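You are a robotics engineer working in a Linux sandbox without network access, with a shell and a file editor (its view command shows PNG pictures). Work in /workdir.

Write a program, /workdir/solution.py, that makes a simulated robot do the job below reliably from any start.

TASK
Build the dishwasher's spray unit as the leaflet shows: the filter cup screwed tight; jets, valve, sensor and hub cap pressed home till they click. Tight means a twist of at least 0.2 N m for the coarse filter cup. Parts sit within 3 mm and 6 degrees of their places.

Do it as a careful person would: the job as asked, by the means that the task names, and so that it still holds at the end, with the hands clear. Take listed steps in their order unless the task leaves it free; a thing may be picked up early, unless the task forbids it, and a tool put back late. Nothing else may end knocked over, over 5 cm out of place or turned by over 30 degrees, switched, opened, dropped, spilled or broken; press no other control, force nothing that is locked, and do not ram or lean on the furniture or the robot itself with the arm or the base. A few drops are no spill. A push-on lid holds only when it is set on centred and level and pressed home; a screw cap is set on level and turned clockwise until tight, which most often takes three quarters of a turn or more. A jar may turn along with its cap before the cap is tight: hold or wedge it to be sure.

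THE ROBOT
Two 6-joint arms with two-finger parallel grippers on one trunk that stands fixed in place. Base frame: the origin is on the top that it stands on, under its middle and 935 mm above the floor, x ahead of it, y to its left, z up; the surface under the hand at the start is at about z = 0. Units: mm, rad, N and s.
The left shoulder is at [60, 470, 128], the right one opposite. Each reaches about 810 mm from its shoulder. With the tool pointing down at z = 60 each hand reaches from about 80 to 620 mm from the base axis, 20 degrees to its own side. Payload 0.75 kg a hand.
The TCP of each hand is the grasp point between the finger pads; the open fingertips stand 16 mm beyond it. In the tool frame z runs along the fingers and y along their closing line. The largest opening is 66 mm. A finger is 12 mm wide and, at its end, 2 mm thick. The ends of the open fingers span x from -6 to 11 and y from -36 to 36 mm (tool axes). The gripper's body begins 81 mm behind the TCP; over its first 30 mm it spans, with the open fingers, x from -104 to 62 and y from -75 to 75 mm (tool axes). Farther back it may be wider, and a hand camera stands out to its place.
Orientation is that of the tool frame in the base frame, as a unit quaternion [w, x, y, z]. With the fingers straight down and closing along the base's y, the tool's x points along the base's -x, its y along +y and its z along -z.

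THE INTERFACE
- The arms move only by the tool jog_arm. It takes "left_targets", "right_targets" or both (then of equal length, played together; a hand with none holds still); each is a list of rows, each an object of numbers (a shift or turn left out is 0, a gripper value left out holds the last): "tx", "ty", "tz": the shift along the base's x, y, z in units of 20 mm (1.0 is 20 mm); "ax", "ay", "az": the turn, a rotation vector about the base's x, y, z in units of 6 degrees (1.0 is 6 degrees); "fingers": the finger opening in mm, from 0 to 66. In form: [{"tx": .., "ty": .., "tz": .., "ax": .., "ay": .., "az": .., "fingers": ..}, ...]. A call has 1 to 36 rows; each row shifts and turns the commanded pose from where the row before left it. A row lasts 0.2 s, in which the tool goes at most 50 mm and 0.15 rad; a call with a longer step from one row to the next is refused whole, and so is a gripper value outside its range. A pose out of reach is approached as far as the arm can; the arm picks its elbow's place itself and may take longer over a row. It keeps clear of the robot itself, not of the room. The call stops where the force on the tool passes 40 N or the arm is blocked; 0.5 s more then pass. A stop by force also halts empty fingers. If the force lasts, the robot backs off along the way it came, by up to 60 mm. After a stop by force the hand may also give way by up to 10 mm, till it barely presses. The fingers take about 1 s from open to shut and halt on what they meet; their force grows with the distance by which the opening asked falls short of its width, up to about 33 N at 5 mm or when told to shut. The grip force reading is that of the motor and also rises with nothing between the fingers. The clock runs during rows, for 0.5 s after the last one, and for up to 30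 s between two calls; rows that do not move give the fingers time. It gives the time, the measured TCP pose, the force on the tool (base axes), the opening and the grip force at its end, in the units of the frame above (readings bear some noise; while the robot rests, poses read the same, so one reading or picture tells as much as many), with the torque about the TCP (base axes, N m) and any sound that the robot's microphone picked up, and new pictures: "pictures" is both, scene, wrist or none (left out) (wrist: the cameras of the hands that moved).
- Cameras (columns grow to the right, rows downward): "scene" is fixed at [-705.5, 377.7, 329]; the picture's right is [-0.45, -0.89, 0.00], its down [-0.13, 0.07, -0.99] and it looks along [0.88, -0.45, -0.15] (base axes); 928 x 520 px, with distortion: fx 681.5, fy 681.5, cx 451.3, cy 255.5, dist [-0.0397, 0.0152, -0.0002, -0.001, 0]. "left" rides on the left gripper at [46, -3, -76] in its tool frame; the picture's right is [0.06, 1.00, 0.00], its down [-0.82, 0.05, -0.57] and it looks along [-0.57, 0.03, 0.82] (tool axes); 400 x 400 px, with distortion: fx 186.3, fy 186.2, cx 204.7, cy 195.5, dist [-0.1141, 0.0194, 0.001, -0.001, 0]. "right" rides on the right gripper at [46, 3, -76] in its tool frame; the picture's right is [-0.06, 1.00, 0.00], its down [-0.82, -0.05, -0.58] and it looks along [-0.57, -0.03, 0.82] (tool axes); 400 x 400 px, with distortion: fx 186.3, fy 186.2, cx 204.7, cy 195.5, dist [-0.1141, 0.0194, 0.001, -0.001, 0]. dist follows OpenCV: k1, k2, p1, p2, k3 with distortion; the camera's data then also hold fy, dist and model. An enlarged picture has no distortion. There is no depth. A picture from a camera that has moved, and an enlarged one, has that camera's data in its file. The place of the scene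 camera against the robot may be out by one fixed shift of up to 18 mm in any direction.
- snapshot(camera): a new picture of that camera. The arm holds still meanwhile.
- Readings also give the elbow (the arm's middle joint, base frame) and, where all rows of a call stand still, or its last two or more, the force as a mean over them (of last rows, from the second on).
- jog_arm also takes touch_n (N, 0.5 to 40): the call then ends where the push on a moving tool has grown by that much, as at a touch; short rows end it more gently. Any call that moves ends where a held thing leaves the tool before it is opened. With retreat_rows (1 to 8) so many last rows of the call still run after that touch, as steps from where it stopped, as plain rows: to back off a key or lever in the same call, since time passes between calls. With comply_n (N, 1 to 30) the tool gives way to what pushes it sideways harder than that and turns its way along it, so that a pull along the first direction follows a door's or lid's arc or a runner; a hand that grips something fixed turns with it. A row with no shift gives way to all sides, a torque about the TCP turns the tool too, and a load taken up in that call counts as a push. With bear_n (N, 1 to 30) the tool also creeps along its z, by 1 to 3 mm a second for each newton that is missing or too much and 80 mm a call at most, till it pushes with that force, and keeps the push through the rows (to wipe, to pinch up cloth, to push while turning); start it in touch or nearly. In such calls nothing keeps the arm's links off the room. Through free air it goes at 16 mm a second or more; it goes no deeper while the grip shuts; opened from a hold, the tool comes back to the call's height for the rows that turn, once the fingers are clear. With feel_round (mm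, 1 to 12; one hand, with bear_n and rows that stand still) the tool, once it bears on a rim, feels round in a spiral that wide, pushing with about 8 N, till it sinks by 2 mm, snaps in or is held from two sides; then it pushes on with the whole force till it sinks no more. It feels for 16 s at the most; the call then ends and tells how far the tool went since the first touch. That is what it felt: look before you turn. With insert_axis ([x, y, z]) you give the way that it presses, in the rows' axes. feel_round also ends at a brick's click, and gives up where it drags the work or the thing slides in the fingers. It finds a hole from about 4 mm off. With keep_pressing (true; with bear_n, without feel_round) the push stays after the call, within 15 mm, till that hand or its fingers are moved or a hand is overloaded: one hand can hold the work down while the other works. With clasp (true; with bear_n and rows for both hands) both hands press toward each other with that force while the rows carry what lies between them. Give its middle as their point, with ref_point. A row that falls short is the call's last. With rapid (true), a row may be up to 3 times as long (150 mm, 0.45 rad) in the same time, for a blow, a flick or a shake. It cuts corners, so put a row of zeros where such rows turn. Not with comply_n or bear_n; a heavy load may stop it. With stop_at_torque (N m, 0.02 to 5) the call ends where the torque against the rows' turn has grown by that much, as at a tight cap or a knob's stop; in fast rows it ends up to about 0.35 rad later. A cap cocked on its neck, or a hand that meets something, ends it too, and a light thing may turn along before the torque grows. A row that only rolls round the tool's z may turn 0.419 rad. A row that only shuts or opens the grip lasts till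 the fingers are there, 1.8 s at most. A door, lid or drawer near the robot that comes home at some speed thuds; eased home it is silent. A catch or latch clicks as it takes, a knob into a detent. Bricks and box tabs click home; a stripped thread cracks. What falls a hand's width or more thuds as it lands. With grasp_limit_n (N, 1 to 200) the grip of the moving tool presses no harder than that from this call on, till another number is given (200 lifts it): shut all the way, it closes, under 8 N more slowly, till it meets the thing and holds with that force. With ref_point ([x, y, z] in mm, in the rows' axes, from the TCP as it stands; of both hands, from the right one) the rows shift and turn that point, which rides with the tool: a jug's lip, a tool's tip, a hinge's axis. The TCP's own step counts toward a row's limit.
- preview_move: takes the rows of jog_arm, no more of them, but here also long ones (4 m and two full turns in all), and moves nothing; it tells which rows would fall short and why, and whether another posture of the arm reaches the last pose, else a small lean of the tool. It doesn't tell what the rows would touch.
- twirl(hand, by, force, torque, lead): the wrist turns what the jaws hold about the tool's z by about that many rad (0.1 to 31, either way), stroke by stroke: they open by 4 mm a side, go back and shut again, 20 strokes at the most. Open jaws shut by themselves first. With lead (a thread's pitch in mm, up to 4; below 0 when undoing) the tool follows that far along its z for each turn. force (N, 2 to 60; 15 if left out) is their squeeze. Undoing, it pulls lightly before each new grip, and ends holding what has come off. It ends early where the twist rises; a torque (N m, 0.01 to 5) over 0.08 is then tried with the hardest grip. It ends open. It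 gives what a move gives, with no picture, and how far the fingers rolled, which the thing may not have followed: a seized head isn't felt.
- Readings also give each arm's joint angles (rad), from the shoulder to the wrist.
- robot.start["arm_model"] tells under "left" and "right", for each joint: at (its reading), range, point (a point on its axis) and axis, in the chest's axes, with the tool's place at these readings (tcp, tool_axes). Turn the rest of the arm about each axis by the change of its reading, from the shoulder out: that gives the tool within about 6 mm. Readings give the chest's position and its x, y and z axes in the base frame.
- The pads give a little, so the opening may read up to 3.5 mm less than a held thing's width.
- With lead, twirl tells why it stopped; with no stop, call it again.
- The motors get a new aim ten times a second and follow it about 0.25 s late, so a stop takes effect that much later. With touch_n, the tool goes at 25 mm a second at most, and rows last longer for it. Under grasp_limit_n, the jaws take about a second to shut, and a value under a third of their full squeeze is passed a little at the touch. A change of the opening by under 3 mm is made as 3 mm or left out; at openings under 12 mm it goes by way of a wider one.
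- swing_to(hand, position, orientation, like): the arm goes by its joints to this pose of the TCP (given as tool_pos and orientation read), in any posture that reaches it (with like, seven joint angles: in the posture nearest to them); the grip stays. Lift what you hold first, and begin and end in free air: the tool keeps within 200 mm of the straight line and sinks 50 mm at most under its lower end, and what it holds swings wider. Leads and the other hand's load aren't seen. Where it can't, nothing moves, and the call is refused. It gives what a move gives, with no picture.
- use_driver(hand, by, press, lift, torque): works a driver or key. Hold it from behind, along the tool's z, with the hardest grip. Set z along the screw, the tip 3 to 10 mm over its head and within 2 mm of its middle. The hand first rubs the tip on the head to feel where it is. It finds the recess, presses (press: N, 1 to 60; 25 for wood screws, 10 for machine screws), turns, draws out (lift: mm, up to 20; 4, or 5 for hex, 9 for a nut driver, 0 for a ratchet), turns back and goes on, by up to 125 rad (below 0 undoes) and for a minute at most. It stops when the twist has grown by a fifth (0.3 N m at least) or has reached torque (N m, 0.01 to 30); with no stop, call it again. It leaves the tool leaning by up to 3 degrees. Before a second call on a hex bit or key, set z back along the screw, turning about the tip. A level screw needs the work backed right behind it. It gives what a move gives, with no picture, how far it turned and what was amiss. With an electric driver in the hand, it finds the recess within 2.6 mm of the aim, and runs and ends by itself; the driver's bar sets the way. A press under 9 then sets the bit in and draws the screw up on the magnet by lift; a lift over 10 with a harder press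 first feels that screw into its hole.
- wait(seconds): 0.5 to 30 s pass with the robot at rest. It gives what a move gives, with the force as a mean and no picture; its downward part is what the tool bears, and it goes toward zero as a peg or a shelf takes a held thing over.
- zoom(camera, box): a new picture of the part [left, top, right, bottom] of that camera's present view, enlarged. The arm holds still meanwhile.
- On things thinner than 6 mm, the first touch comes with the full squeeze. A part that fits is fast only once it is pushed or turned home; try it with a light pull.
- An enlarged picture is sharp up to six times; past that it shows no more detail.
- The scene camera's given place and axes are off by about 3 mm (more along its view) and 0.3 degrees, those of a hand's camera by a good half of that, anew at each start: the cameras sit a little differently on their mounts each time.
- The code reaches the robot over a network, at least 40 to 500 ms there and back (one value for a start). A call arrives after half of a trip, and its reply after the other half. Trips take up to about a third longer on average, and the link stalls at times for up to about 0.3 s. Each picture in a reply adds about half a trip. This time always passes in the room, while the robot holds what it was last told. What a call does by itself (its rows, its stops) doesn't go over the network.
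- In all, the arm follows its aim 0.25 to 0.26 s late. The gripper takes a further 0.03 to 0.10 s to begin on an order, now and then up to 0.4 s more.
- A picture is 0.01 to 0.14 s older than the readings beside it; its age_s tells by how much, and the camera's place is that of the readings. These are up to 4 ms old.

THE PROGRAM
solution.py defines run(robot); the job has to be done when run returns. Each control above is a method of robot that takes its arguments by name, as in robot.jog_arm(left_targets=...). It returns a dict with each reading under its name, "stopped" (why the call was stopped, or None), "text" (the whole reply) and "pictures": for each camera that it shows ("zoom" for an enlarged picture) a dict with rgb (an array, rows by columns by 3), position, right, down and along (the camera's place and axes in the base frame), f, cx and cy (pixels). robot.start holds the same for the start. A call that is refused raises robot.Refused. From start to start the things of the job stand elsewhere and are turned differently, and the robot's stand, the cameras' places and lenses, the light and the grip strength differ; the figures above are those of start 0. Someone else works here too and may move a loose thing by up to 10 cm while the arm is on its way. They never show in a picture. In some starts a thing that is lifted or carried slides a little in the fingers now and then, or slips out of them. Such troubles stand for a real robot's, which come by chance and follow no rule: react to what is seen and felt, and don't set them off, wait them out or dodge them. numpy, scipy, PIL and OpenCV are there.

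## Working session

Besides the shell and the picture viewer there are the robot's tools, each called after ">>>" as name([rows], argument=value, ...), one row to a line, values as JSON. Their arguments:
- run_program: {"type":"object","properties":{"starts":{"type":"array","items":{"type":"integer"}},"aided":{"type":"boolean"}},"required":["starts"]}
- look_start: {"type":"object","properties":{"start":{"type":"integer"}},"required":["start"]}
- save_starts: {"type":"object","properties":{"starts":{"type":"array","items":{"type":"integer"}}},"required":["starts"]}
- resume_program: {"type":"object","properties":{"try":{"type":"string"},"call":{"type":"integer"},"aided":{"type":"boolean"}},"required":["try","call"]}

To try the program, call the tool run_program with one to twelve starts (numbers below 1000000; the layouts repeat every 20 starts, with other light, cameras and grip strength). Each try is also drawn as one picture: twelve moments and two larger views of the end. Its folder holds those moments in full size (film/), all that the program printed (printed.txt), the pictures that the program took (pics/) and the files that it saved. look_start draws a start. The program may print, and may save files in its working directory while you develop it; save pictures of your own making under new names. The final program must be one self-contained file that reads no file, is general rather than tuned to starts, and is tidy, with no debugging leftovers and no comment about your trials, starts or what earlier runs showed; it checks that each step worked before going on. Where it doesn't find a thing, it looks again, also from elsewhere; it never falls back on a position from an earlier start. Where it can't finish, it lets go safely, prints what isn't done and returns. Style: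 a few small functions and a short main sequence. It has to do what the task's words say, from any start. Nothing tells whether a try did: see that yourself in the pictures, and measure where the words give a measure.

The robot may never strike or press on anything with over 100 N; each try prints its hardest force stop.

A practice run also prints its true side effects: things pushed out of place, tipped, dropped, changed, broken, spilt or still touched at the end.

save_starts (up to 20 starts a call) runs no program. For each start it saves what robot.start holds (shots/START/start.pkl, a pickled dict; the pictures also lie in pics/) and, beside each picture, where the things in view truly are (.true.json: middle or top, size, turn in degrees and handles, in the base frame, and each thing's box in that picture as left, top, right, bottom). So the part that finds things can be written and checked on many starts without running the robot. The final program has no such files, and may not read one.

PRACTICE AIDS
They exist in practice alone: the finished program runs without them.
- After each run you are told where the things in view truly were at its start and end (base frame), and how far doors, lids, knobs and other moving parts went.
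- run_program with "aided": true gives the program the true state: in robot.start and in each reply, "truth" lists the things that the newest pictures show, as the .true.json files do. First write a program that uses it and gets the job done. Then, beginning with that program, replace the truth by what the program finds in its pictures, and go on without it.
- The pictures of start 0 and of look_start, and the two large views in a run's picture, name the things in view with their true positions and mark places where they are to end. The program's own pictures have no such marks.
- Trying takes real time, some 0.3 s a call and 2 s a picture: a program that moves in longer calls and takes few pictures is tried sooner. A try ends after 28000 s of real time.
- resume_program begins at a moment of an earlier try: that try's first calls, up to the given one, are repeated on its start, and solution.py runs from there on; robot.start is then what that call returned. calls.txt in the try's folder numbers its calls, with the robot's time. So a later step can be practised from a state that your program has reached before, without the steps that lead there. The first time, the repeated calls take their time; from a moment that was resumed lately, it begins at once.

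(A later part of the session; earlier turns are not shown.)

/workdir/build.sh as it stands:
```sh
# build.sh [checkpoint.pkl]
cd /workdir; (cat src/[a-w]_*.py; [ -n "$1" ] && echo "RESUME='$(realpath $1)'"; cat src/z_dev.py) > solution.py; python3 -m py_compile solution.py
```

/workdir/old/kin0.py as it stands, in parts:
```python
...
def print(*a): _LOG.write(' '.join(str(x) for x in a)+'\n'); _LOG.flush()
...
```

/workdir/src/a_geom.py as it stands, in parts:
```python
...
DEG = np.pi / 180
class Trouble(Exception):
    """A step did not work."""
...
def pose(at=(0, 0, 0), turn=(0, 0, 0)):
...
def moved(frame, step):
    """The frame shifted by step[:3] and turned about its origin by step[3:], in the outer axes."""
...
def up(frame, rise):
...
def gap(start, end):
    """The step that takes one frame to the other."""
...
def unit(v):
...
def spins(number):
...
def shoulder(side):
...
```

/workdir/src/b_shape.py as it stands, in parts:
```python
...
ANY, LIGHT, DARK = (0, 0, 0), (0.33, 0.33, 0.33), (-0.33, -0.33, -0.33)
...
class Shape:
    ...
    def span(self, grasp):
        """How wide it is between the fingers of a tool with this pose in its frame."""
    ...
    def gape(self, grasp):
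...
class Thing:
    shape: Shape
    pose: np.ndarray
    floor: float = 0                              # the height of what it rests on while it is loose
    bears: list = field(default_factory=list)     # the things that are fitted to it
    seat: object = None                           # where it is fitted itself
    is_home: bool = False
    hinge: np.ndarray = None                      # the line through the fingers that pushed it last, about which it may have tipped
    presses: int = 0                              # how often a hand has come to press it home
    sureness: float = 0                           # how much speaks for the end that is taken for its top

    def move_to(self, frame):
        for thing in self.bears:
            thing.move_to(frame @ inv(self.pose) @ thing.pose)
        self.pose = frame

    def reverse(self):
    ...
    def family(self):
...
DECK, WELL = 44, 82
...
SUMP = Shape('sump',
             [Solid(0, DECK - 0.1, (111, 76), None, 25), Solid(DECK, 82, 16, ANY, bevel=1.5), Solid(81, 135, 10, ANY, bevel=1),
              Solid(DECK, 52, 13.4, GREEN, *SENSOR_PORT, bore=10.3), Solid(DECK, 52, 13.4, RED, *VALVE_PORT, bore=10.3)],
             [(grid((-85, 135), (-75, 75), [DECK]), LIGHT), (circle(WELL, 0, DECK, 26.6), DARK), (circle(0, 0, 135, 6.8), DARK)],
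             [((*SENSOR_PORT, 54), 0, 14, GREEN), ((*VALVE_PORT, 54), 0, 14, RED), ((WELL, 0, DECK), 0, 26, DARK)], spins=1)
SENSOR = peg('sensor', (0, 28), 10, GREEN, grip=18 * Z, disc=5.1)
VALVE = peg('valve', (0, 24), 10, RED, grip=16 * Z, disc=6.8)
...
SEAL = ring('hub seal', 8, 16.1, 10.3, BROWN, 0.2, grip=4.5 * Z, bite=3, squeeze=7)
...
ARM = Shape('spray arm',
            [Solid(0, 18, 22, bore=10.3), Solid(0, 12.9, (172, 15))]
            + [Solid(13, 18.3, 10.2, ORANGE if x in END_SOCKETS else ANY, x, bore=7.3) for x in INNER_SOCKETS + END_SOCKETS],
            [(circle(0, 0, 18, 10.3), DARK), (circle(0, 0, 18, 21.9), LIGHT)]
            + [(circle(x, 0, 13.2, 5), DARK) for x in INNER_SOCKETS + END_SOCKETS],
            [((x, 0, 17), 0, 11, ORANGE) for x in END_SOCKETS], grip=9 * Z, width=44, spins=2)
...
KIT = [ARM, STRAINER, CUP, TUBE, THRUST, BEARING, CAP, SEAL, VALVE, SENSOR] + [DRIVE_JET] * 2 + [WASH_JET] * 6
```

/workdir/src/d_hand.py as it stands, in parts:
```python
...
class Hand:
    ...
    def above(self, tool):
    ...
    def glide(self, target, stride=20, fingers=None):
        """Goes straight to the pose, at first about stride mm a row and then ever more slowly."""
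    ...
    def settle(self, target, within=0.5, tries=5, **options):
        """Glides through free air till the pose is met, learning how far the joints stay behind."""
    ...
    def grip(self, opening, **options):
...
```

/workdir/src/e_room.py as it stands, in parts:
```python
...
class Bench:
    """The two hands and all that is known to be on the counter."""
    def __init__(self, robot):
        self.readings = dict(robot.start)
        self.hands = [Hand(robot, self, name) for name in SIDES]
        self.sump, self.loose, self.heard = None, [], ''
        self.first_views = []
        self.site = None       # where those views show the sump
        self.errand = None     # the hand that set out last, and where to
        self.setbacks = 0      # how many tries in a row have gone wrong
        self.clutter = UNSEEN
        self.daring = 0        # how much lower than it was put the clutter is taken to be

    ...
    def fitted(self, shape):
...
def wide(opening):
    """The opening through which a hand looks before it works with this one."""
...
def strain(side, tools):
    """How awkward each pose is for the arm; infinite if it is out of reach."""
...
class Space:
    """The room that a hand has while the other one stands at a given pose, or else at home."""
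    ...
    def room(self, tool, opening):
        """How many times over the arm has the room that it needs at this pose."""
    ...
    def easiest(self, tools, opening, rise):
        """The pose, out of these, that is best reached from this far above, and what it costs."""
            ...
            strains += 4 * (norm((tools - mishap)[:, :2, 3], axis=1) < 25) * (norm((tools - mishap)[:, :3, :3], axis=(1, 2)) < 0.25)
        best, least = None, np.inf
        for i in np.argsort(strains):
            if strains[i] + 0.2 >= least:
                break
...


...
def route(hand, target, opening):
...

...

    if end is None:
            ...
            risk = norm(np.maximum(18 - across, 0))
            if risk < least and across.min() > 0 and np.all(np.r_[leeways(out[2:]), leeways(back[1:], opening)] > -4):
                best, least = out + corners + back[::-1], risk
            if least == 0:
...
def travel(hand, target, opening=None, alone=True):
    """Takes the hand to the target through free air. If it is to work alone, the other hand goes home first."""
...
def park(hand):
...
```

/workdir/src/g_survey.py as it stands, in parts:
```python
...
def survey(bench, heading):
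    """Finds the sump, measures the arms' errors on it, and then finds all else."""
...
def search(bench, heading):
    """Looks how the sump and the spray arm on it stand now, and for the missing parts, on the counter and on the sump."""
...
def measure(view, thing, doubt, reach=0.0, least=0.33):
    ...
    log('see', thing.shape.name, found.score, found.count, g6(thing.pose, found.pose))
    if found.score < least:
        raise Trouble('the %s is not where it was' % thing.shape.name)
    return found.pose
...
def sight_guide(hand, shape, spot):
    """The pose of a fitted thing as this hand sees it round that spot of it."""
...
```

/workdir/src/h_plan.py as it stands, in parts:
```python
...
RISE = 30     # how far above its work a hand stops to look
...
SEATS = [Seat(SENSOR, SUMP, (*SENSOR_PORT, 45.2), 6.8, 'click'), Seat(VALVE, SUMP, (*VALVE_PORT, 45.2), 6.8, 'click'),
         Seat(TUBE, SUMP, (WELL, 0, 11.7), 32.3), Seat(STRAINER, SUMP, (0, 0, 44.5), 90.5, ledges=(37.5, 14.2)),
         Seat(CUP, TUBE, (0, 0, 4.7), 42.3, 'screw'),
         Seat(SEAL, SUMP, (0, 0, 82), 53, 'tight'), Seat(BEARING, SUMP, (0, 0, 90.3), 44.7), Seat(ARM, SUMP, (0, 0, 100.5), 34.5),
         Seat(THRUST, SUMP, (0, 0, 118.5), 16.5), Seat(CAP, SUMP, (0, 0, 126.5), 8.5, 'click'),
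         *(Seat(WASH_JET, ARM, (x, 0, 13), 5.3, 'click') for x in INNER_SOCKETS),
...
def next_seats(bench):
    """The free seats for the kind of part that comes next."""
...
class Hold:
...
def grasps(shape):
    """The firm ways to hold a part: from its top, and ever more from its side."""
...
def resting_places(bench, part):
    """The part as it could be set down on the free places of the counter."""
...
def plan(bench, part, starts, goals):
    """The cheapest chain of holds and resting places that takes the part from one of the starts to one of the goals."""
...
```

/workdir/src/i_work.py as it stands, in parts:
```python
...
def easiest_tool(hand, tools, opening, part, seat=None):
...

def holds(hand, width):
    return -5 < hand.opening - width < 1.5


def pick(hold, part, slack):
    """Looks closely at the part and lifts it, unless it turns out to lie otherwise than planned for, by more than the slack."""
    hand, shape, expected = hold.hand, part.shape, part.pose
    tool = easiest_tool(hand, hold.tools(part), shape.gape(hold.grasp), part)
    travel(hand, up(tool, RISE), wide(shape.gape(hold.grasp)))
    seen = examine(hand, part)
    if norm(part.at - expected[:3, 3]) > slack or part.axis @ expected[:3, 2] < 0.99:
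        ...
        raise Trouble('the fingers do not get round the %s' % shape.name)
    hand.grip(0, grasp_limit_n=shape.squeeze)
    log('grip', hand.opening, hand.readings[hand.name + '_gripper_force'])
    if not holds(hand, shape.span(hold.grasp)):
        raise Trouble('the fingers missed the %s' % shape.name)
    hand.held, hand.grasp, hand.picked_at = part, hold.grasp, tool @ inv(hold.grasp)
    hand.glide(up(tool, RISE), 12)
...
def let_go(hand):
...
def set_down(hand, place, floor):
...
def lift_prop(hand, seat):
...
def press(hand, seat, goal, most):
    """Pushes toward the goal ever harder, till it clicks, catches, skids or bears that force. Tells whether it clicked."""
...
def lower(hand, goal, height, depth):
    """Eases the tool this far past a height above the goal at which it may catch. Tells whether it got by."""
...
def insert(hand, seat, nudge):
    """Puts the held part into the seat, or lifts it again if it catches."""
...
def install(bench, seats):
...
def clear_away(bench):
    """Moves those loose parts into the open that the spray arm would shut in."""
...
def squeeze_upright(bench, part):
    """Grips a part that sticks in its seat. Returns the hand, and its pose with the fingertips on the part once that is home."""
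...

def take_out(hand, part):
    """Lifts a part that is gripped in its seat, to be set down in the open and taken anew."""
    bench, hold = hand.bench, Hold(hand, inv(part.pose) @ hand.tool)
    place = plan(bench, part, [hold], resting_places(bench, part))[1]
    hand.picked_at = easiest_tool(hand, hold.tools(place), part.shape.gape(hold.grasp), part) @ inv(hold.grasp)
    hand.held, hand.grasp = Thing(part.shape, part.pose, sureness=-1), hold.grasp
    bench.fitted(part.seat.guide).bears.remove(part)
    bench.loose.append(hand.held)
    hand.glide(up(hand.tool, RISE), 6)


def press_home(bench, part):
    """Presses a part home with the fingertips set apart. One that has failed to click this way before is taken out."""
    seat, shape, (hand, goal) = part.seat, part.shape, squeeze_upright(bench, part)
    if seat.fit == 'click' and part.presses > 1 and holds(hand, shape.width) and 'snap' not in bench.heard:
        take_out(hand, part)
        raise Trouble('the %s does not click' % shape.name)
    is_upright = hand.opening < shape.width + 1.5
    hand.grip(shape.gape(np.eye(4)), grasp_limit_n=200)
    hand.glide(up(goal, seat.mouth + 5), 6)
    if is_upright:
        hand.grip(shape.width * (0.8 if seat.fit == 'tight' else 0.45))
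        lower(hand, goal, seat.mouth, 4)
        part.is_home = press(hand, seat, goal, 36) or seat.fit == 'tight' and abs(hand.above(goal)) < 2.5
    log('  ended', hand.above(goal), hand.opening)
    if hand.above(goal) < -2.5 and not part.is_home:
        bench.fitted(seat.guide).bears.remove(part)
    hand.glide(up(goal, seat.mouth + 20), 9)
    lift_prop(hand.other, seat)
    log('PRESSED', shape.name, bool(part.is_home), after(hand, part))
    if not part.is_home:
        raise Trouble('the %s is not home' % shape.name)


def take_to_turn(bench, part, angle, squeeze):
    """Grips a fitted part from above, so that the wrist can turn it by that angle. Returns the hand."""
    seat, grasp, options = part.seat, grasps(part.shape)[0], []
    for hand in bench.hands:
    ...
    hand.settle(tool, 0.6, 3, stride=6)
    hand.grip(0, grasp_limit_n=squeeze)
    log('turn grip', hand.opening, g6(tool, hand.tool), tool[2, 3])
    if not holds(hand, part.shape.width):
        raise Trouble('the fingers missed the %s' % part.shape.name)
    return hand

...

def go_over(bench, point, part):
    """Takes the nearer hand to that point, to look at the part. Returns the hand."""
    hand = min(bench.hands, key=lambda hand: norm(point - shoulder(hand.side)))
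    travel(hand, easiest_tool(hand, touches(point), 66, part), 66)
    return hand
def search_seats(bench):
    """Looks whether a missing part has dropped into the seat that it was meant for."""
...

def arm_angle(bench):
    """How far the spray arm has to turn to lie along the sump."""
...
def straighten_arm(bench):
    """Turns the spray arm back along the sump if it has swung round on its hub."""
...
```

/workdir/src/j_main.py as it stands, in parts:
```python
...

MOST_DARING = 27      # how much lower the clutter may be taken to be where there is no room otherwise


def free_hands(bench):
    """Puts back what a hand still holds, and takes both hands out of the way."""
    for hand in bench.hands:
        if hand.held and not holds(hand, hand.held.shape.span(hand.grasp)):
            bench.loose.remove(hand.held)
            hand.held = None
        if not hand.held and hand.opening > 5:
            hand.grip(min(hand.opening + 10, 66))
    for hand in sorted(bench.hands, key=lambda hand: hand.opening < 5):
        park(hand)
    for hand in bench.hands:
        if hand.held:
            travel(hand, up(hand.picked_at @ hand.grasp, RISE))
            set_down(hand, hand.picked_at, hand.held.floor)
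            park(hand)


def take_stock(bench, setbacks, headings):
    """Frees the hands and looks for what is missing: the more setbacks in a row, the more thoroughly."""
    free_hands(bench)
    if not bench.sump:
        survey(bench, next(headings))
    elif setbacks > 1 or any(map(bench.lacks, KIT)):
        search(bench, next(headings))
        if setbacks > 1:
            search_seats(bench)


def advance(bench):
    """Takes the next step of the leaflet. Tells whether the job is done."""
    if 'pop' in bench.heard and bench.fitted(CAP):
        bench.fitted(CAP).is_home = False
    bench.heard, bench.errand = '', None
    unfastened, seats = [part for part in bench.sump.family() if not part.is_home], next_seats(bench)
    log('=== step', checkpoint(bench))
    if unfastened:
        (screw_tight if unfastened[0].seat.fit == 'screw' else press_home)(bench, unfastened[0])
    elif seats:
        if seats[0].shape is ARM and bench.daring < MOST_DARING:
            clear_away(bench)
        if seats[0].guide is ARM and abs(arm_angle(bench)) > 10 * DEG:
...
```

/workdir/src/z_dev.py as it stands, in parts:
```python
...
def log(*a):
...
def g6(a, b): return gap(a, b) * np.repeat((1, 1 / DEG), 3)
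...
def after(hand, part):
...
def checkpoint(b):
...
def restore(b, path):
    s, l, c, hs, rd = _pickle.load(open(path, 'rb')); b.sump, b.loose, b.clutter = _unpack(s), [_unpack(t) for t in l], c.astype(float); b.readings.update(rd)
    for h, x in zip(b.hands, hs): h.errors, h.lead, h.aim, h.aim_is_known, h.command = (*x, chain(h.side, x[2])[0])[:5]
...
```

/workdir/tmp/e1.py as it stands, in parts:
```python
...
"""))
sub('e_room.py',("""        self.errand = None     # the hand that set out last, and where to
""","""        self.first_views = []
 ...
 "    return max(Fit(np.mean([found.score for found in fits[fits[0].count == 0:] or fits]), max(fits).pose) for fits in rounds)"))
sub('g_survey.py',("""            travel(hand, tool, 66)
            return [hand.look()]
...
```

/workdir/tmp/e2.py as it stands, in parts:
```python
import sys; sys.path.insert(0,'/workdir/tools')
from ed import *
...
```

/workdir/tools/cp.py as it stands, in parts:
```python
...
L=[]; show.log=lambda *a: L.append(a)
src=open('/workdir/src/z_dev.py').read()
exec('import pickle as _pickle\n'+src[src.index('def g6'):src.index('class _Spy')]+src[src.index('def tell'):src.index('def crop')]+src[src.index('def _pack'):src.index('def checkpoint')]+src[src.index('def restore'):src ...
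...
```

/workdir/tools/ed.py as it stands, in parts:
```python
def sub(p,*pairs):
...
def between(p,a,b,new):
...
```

```bash
cd /workdir && cat > tmp/e3.py <<'EOF'
import sys; sys.path.insert(0,'/workdir/tools')
from ed import *
sub('b_shape.py',("((WELL, 0, DECK), 0, 26, DARK)], spins=1)","((WELL, 0, DECK), 0, 26, DARK)],\n             grip=70 * Z, width=32, spins=1)"),
("    is_home: bool = False\n","    is_home: bool = False\n    was_home: bool = False\n"))
sub('e_room.py',("""            if risk < least and across.min() > 0 and np.all(np.r_[leeways(out[2:]), leeways(back[1:], opening)] > -4):
""","""            if risk < least and across.min() > limit and np.all(np.r_[leeways(out[2:]), leeways(back[1:], opening)] > limit - 4):
"""),
("""    best, least = None, np.inf

    def leeways""","""    best, least, limit = None, np.inf, -hand.bench.daring / 6

    def leeways"""),
("# how much lower than it was put the clutter is taken to be","# grows while there is no room: the margins shrink, and the clutter is taken to be so much lower"))
sub('g_survey.py',("""    if found.score < least:
        raise Trouble('the %s is not where""","""    if found.score < least or found.count < 24:
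        raise Trouble('the %s is not where"""))
between('i_work.py','def take_out','def take_to_turn','''def take_out(hand, part):
    """Lifts a part that is gripped in its seat, to be set down in the open and taken anew."""
    bench, hold = hand.bench, Hold(hand, inv(part.pose) @ hand.tool)
    place = plan(bench, part, [hold], resting_places(bench, part))[1]
    hand.picked_at = easiest_tool(hand, hold.tools(place), part.shape.gape(hold.grasp), part) @ inv(hold.grasp)
    hand.grip(0, grasp_limit_n=200)
    hand.glide(up(hand.tool, RISE), 6)
    if holds(hand, part.shape.width):
        hand.held, hand.grasp = Thing(part.shape, part.pose, sureness=-1), hold.grasp
        bench.fitted(part.seat.guide).bears.remove(part)
        bench.loose.append(hand.held)


def press_home(bench, part):
    """Presses a part home with the fingertips set apart. One that has just failed to click this way is taken out."""
    seat, shape, (hand, goal) = part.seat, part.shape, squeeze_upright(bench, part)
    if seat.fit == 'click' and part.presses % 2 == 0 and holds(hand, shape.width) and 'snap' not in bench.heard:
        take_out(hand, part)
        raise Trouble('the %s does not click' % shape.name)
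    is_upright, may_be_mute = hand.opening < shape.width + 1.5, seat.fit == 'tight' or part.was_home
    hand.grip(shape.gape(np.eye(4)), grasp_limit_n=200)
    hand.glide(up(goal, seat.mouth + 5), 6)
    if is_upright:
        hand.grip(shape.width * (0.8 if seat.fit == 'tight' else 0.45))
        lower(hand, goal, seat.mouth, 4)
        part.is_home = press(hand, seat, goal, 30 if part.was_home else 36) or may_be_mute and abs(hand.above(goal)) < 2.5
    log('  ended', hand.above(goal), hand.opening)
    if hand.above(goal) < -2.5 and not part.is_home:
        bench.fitted(seat.guide).bears.remove(part)
    hand.glide(up(goal, seat.mouth + 20), 9)
    lift_prop(hand.other, seat)
    log('PRESSED', shape.name, bool(part.is_home), after(hand, part))
    if not part.is_home:
        raise Trouble('the %s is not home' % shape.name)


''')
sub('i_work.py',('''def holds(hand, width):
    return -5 < hand.opening - width < 1.5
''','''def holds(hand, width):
    return -5 < hand.opening - width < 1.5


def shut_on(hand, shape, width, squeeze):
    hand.grip(0, grasp_limit_n=squeeze)
    log('grip', hand.opening, hand.readings[hand.name + '_gripper_force'])
    if not holds(hand, width):
        raise Trouble('the fingers missed the %s' % shape.name)
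'''),
("""    hand.grip(0, grasp_limit_n=shape.squeeze)
    log('grip', hand.opening, hand.readings[hand.name + '_gripper_force'])
    if not holds(hand, shape.span(hold.grasp)):
        raise Trouble('the fingers missed the %s' % shape.name)
""","""    shut_on(hand, shape, shape.span(hold.grasp), shape.squeeze)
"""),
("""    hand.grip(0, grasp_limit_n=squeeze)
    log('turn grip', hand.opening, g6(tool, hand.tool), tool[2, 3])
    if not holds(hand, part.shape.width):
        raise Trouble('the fingers missed the %s' % part.shape.name)
""","""    shut_on(hand, part.shape, part.shape.width, squeeze)
"""),
('''def go_over(bench, point, part):
    """Takes the nearer hand to that point, to look at the part. Returns the hand."""
    hand = min(bench.hands, key=lambda hand: norm(point - shoulder(hand.side)))
''','''def nearer_hand(bench, point):
    return min(bench.hands, key=lambda hand: norm(point - shoulder(hand.side)))


def go_over(bench, point, part):
    """Takes the nearer hand to that point, to look at the part. Returns the hand."""
    hand = nearer_hand(bench, point)
'''),
('''def arm_angle(bench):''','''def slide_back(bench):
    """Drags the sump by its hub back to where it stood at first, so that it covers and hems in no part."""
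    sump, grasp, hand = bench.sump, grasps(SUMP)[0], nearer_hand(bench, bench.site)
    expected, way, space = sump.at, (bench.site - sump.at) * (1, 1, 0), Space(hand, without=sump.family())
    tools = sump.pose @ spins(16) @ grasp
    ends = pose(1.3 * way) @ tools
    suits = [abs(end[:3, 1] @ unit(way)) > 0.6 and space.room(end, 66) > 1 for end in ends]
    tool = easiest_tool(hand, tools[suits & (strain(hand.side, ends) < np.inf)], SUMP.gape(grasp), sump)
    travel(hand, up(tool, 70 + RISE), wide(SUMP.gape(grasp)))
    tool = moved(tool, sight_guide(hand, SUMP, SUMP.height * Z)[:3, 3] - expected)
    hand.settle(tool, 1, 3, stride=12, fingers=SUMP.gape(grasp))
    shut_on(hand, SUMP, SUMP.width, 200)
    aim = goal = moved(tool, way)
    for _ in range(4):
        hand.glide(aim, 7)
        log('  drag', g6(goal, hand.tool), hand.readings[hand.name + '_ft_force'])
        aim = moved(aim, np.clip(0.8 * gap(hand.tool, goal)[:3], -20, 20) * (1, 1, 0))
    hand.glide(hand.tool)
    sump.move_to(moved(sump.pose, gap(tool, hand.tool)[:3] * (1, 1, 0)))
    let_go(hand)
    log('SLID', way, g6(goal, hand.tool))


def arm_angle(bench):'''))
between('j_main.py','MOST_DARING =',None,'''def free_hands(bench):
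    """Puts back what a hand still holds, and takes both hands out of the way."""
    for hand in bench.hands:
        if hand.held and not holds(hand, hand.held.shape.span(hand.grasp)):
            bench.loose.remove(hand.held)
            hand.held = None
        if not hand.held and hand.opening > 5:
            hand.grip(min(hand.opening + 10, 66))
    first, second = sorted(bench.hands, key=lambda hand: hand.opening < 5)
    with suppress(NoRoom):
        park(first)
    park(second)
    park(first)
    for hand in bench.hands:
        if hand.held:
            travel(hand, up(hand.picked_at @ hand.grasp, RISE))
            set_down(hand, hand.picked_at, hand.held.floor)
            park(hand)


def take_stock(bench, headings):
    """Frees the hands and looks for what is missing: the more setbacks in a row, the more thoroughly."""
    free_hands(bench)
    if not bench.sump:
        survey(bench, next(headings))
    elif bench.setbacks > 1 or any(map(bench.lacks, KIT)):
        search(bench, next(headings))
        if bench.setbacks > 1:
            search_seats(bench)


def doubt_clicks(bench):
    """After a pop, the part that went in last and the hub cap have to be pressed again."""
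    parts = [part for part in bench.sump.family()[1:] if part.seat.fit == 'click']
    for part in parts[-2:] if len(parts) > 3 else parts[-1:]:
        part.was_home, part.is_home, part.presses = part.was_home or part.is_home, False, 0


def make_way(bench, seat):
    """Does what eases the filling of this seat and of the later ones."""
    if norm((bench.sump.at - bench.site)[:2]) > 25 and not bench.fitted(SEAL):
        slide_back(bench)
        search(bench, 0)
    if seat.shape is ARM:
        clear_away(bench)
    if seat.guide is ARM and abs(arm_angle(bench)) > 10 * DEG:
        straighten_arm(bench)


def advance(bench):
    """Takes the next step of the leaflet. Tells whether the job is done."""
    if 'pop' in bench.heard:
        doubt_clicks(bench)
    bench.heard, bench.errand = '', None
    unfastened, seats = [part for part in bench.sump.family() if not part.is_home], next_seats(bench)
    log('=== step', checkpoint(bench))
    if unfastened:
        (screw_tight if unfastened[-1].seat.fit == 'screw' else press_home)(bench, unfastened[-1])
    elif seats:
        if bench.setbacks < 5:
            make_way(bench, seats[0])
        bench.site = bench.sump.at
        install(bench, seats)
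    else:
        straighten_arm(bench)
        free_hands(bench)
    return not (unfastened or seats or 'pop' in bench.heard)


def give_up(bench):
    for _ in range(3):
        with suppress(Trouble):
            free_hands(bench)
    done = [thing.seat for thing in bench.things if thing.is_home]
    print('Not done:', ', '.join(seat.shape.name for seat in SEATS if seat not in done) or 'turning the spray arm along the sump')


def run(robot):
    bench, headings = Bench(robot), cycle((0, 0, 0.8, -0.8))
    for _ in range(80):
        try:
            if bench.setbacks or not bench.sump:
                take_stock(bench, headings)
            if advance(bench):
                print('The spray unit is built.')
                return
            bench.setbacks = bench.daring = 0
        except Trouble as trouble:
            log('TROUBLE', trouble)
            if bench.errand:
                bench.errand[0].mishaps.append(bench.errand[1])
            bench.daring = min(bench.daring + 9 * isinstance(trouble, NoRoom), 27)
            bench.setbacks += 1
            if bench.setbacks > 7:
                break
    give_up(bench)
''')
sub('z_dev.py',("c.astype(float); b.readings.update(rd)","c.astype(float); b.readings.update(rd); b.site = np.array(globals().get('SITE', b.sump.at), float)"))
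EOF
python3 tmp/e3.py && echo "SITE=(290,-130,0)" > tmp/site.py && EXTRA=tmp/site.py timeout 570 ./smoke 030_start48 030_start51; grep -h "SLID\|drag" tmp/fake030_start48/log.txt; python3 -c "
import numpy as np, solution as s
try: print(s.strain(1,np.zeros((0,4,4))))
except Exception as e: print('ERR',e)"
```

```text
Not done: filter cup, hub seal, bearing ring, spray arm, thrust ring, hub cap, wash jet, wash jet, wash jet, wash jet, wash jet, wash jet, drive jet, drive jet
Not done: bearing ring, spray arm, thrust ring, hub cap, wash jet, wash jet, wash jet, wash jet, wash jet, wash jet, drive jet, drive jet
# 030_start48
  95  193.5 TROUBLE no way to take the filter cup to its place
  98  200.0 TROUBLE no way to take the filter cup to its place
 100  201.8 TROUBLE no way to take the filter cup to its place
 102  203.6 TROUBLE no way to take the filter cup to its place
 104  205.4 TROUBLE no way to take the filter cup to its place
 106  207.2 TROUBLE no way to take the filter cup to its place
 108  209.0 TROUBLE no way to take the filter cup to its place
 110  210.8 TROUBLE no way to take the filter cup to its place
 116  216.2 END real 11 cpu 9
# 030_start51
 150  288.4 TROUBLE no way to take the bearing ring to its place
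 153  295.5 TROUBLE no way to take the bearing ring to its place
 155  297.3 TROUBLE no way to take the bearing ring to its place
 157  299.1 TROUBLE no way to take the bearing ring to its place
 159  300.9 TROUBLE no way to take the bearing ring to its place
 161  302.7 TROUBLE no way to take the bearing ring to its place
 163  304.5 TROUBLE no way to take the bearing ring to its place
 165  306.3 TROUBLE no way to take the bearing ring to its place
 171  311.7 END real 14 cpu 11
  14   29.2   drag [ 0.  0. -0.  0. -0.  0.] [0.0, 0.1, 0.8]
  15   30.7   drag [ 0.  0. -0.  0. -0.  0.] [0.0, 0.1, 0.8]
  16   32.2   drag [ 0.  0. -0.  0. -0.  0.] [0.0, 0.1, 0.8]
  17   33.7   drag [ 0.  0. -0.  0. -0.  0.] [0.0, 0.1, 0.8]
  20   38.8 SLID [ 30.1 -76.    0. ] [ 0.   0.1 25.   0.  -0.  -0. ]
[]
```

```bash
cd /workdir && timeout 570 ./smoke 030_start48 030_start50 && bash build.sh && tail -3 solution.py | cut -c1-80
```

```text
The spray unit is built.
The spray unit is built.
# 030_start48
 545 1117.7 END real 184 cpu 147
# 030_start50
 515 1046.9 END real 178 cpu 140
        log('CRASH', _tb.format_exc())
    finally:
        log('END real %.0f cpu %.0f' % (_time.time() - t, _time.process_time()))
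```

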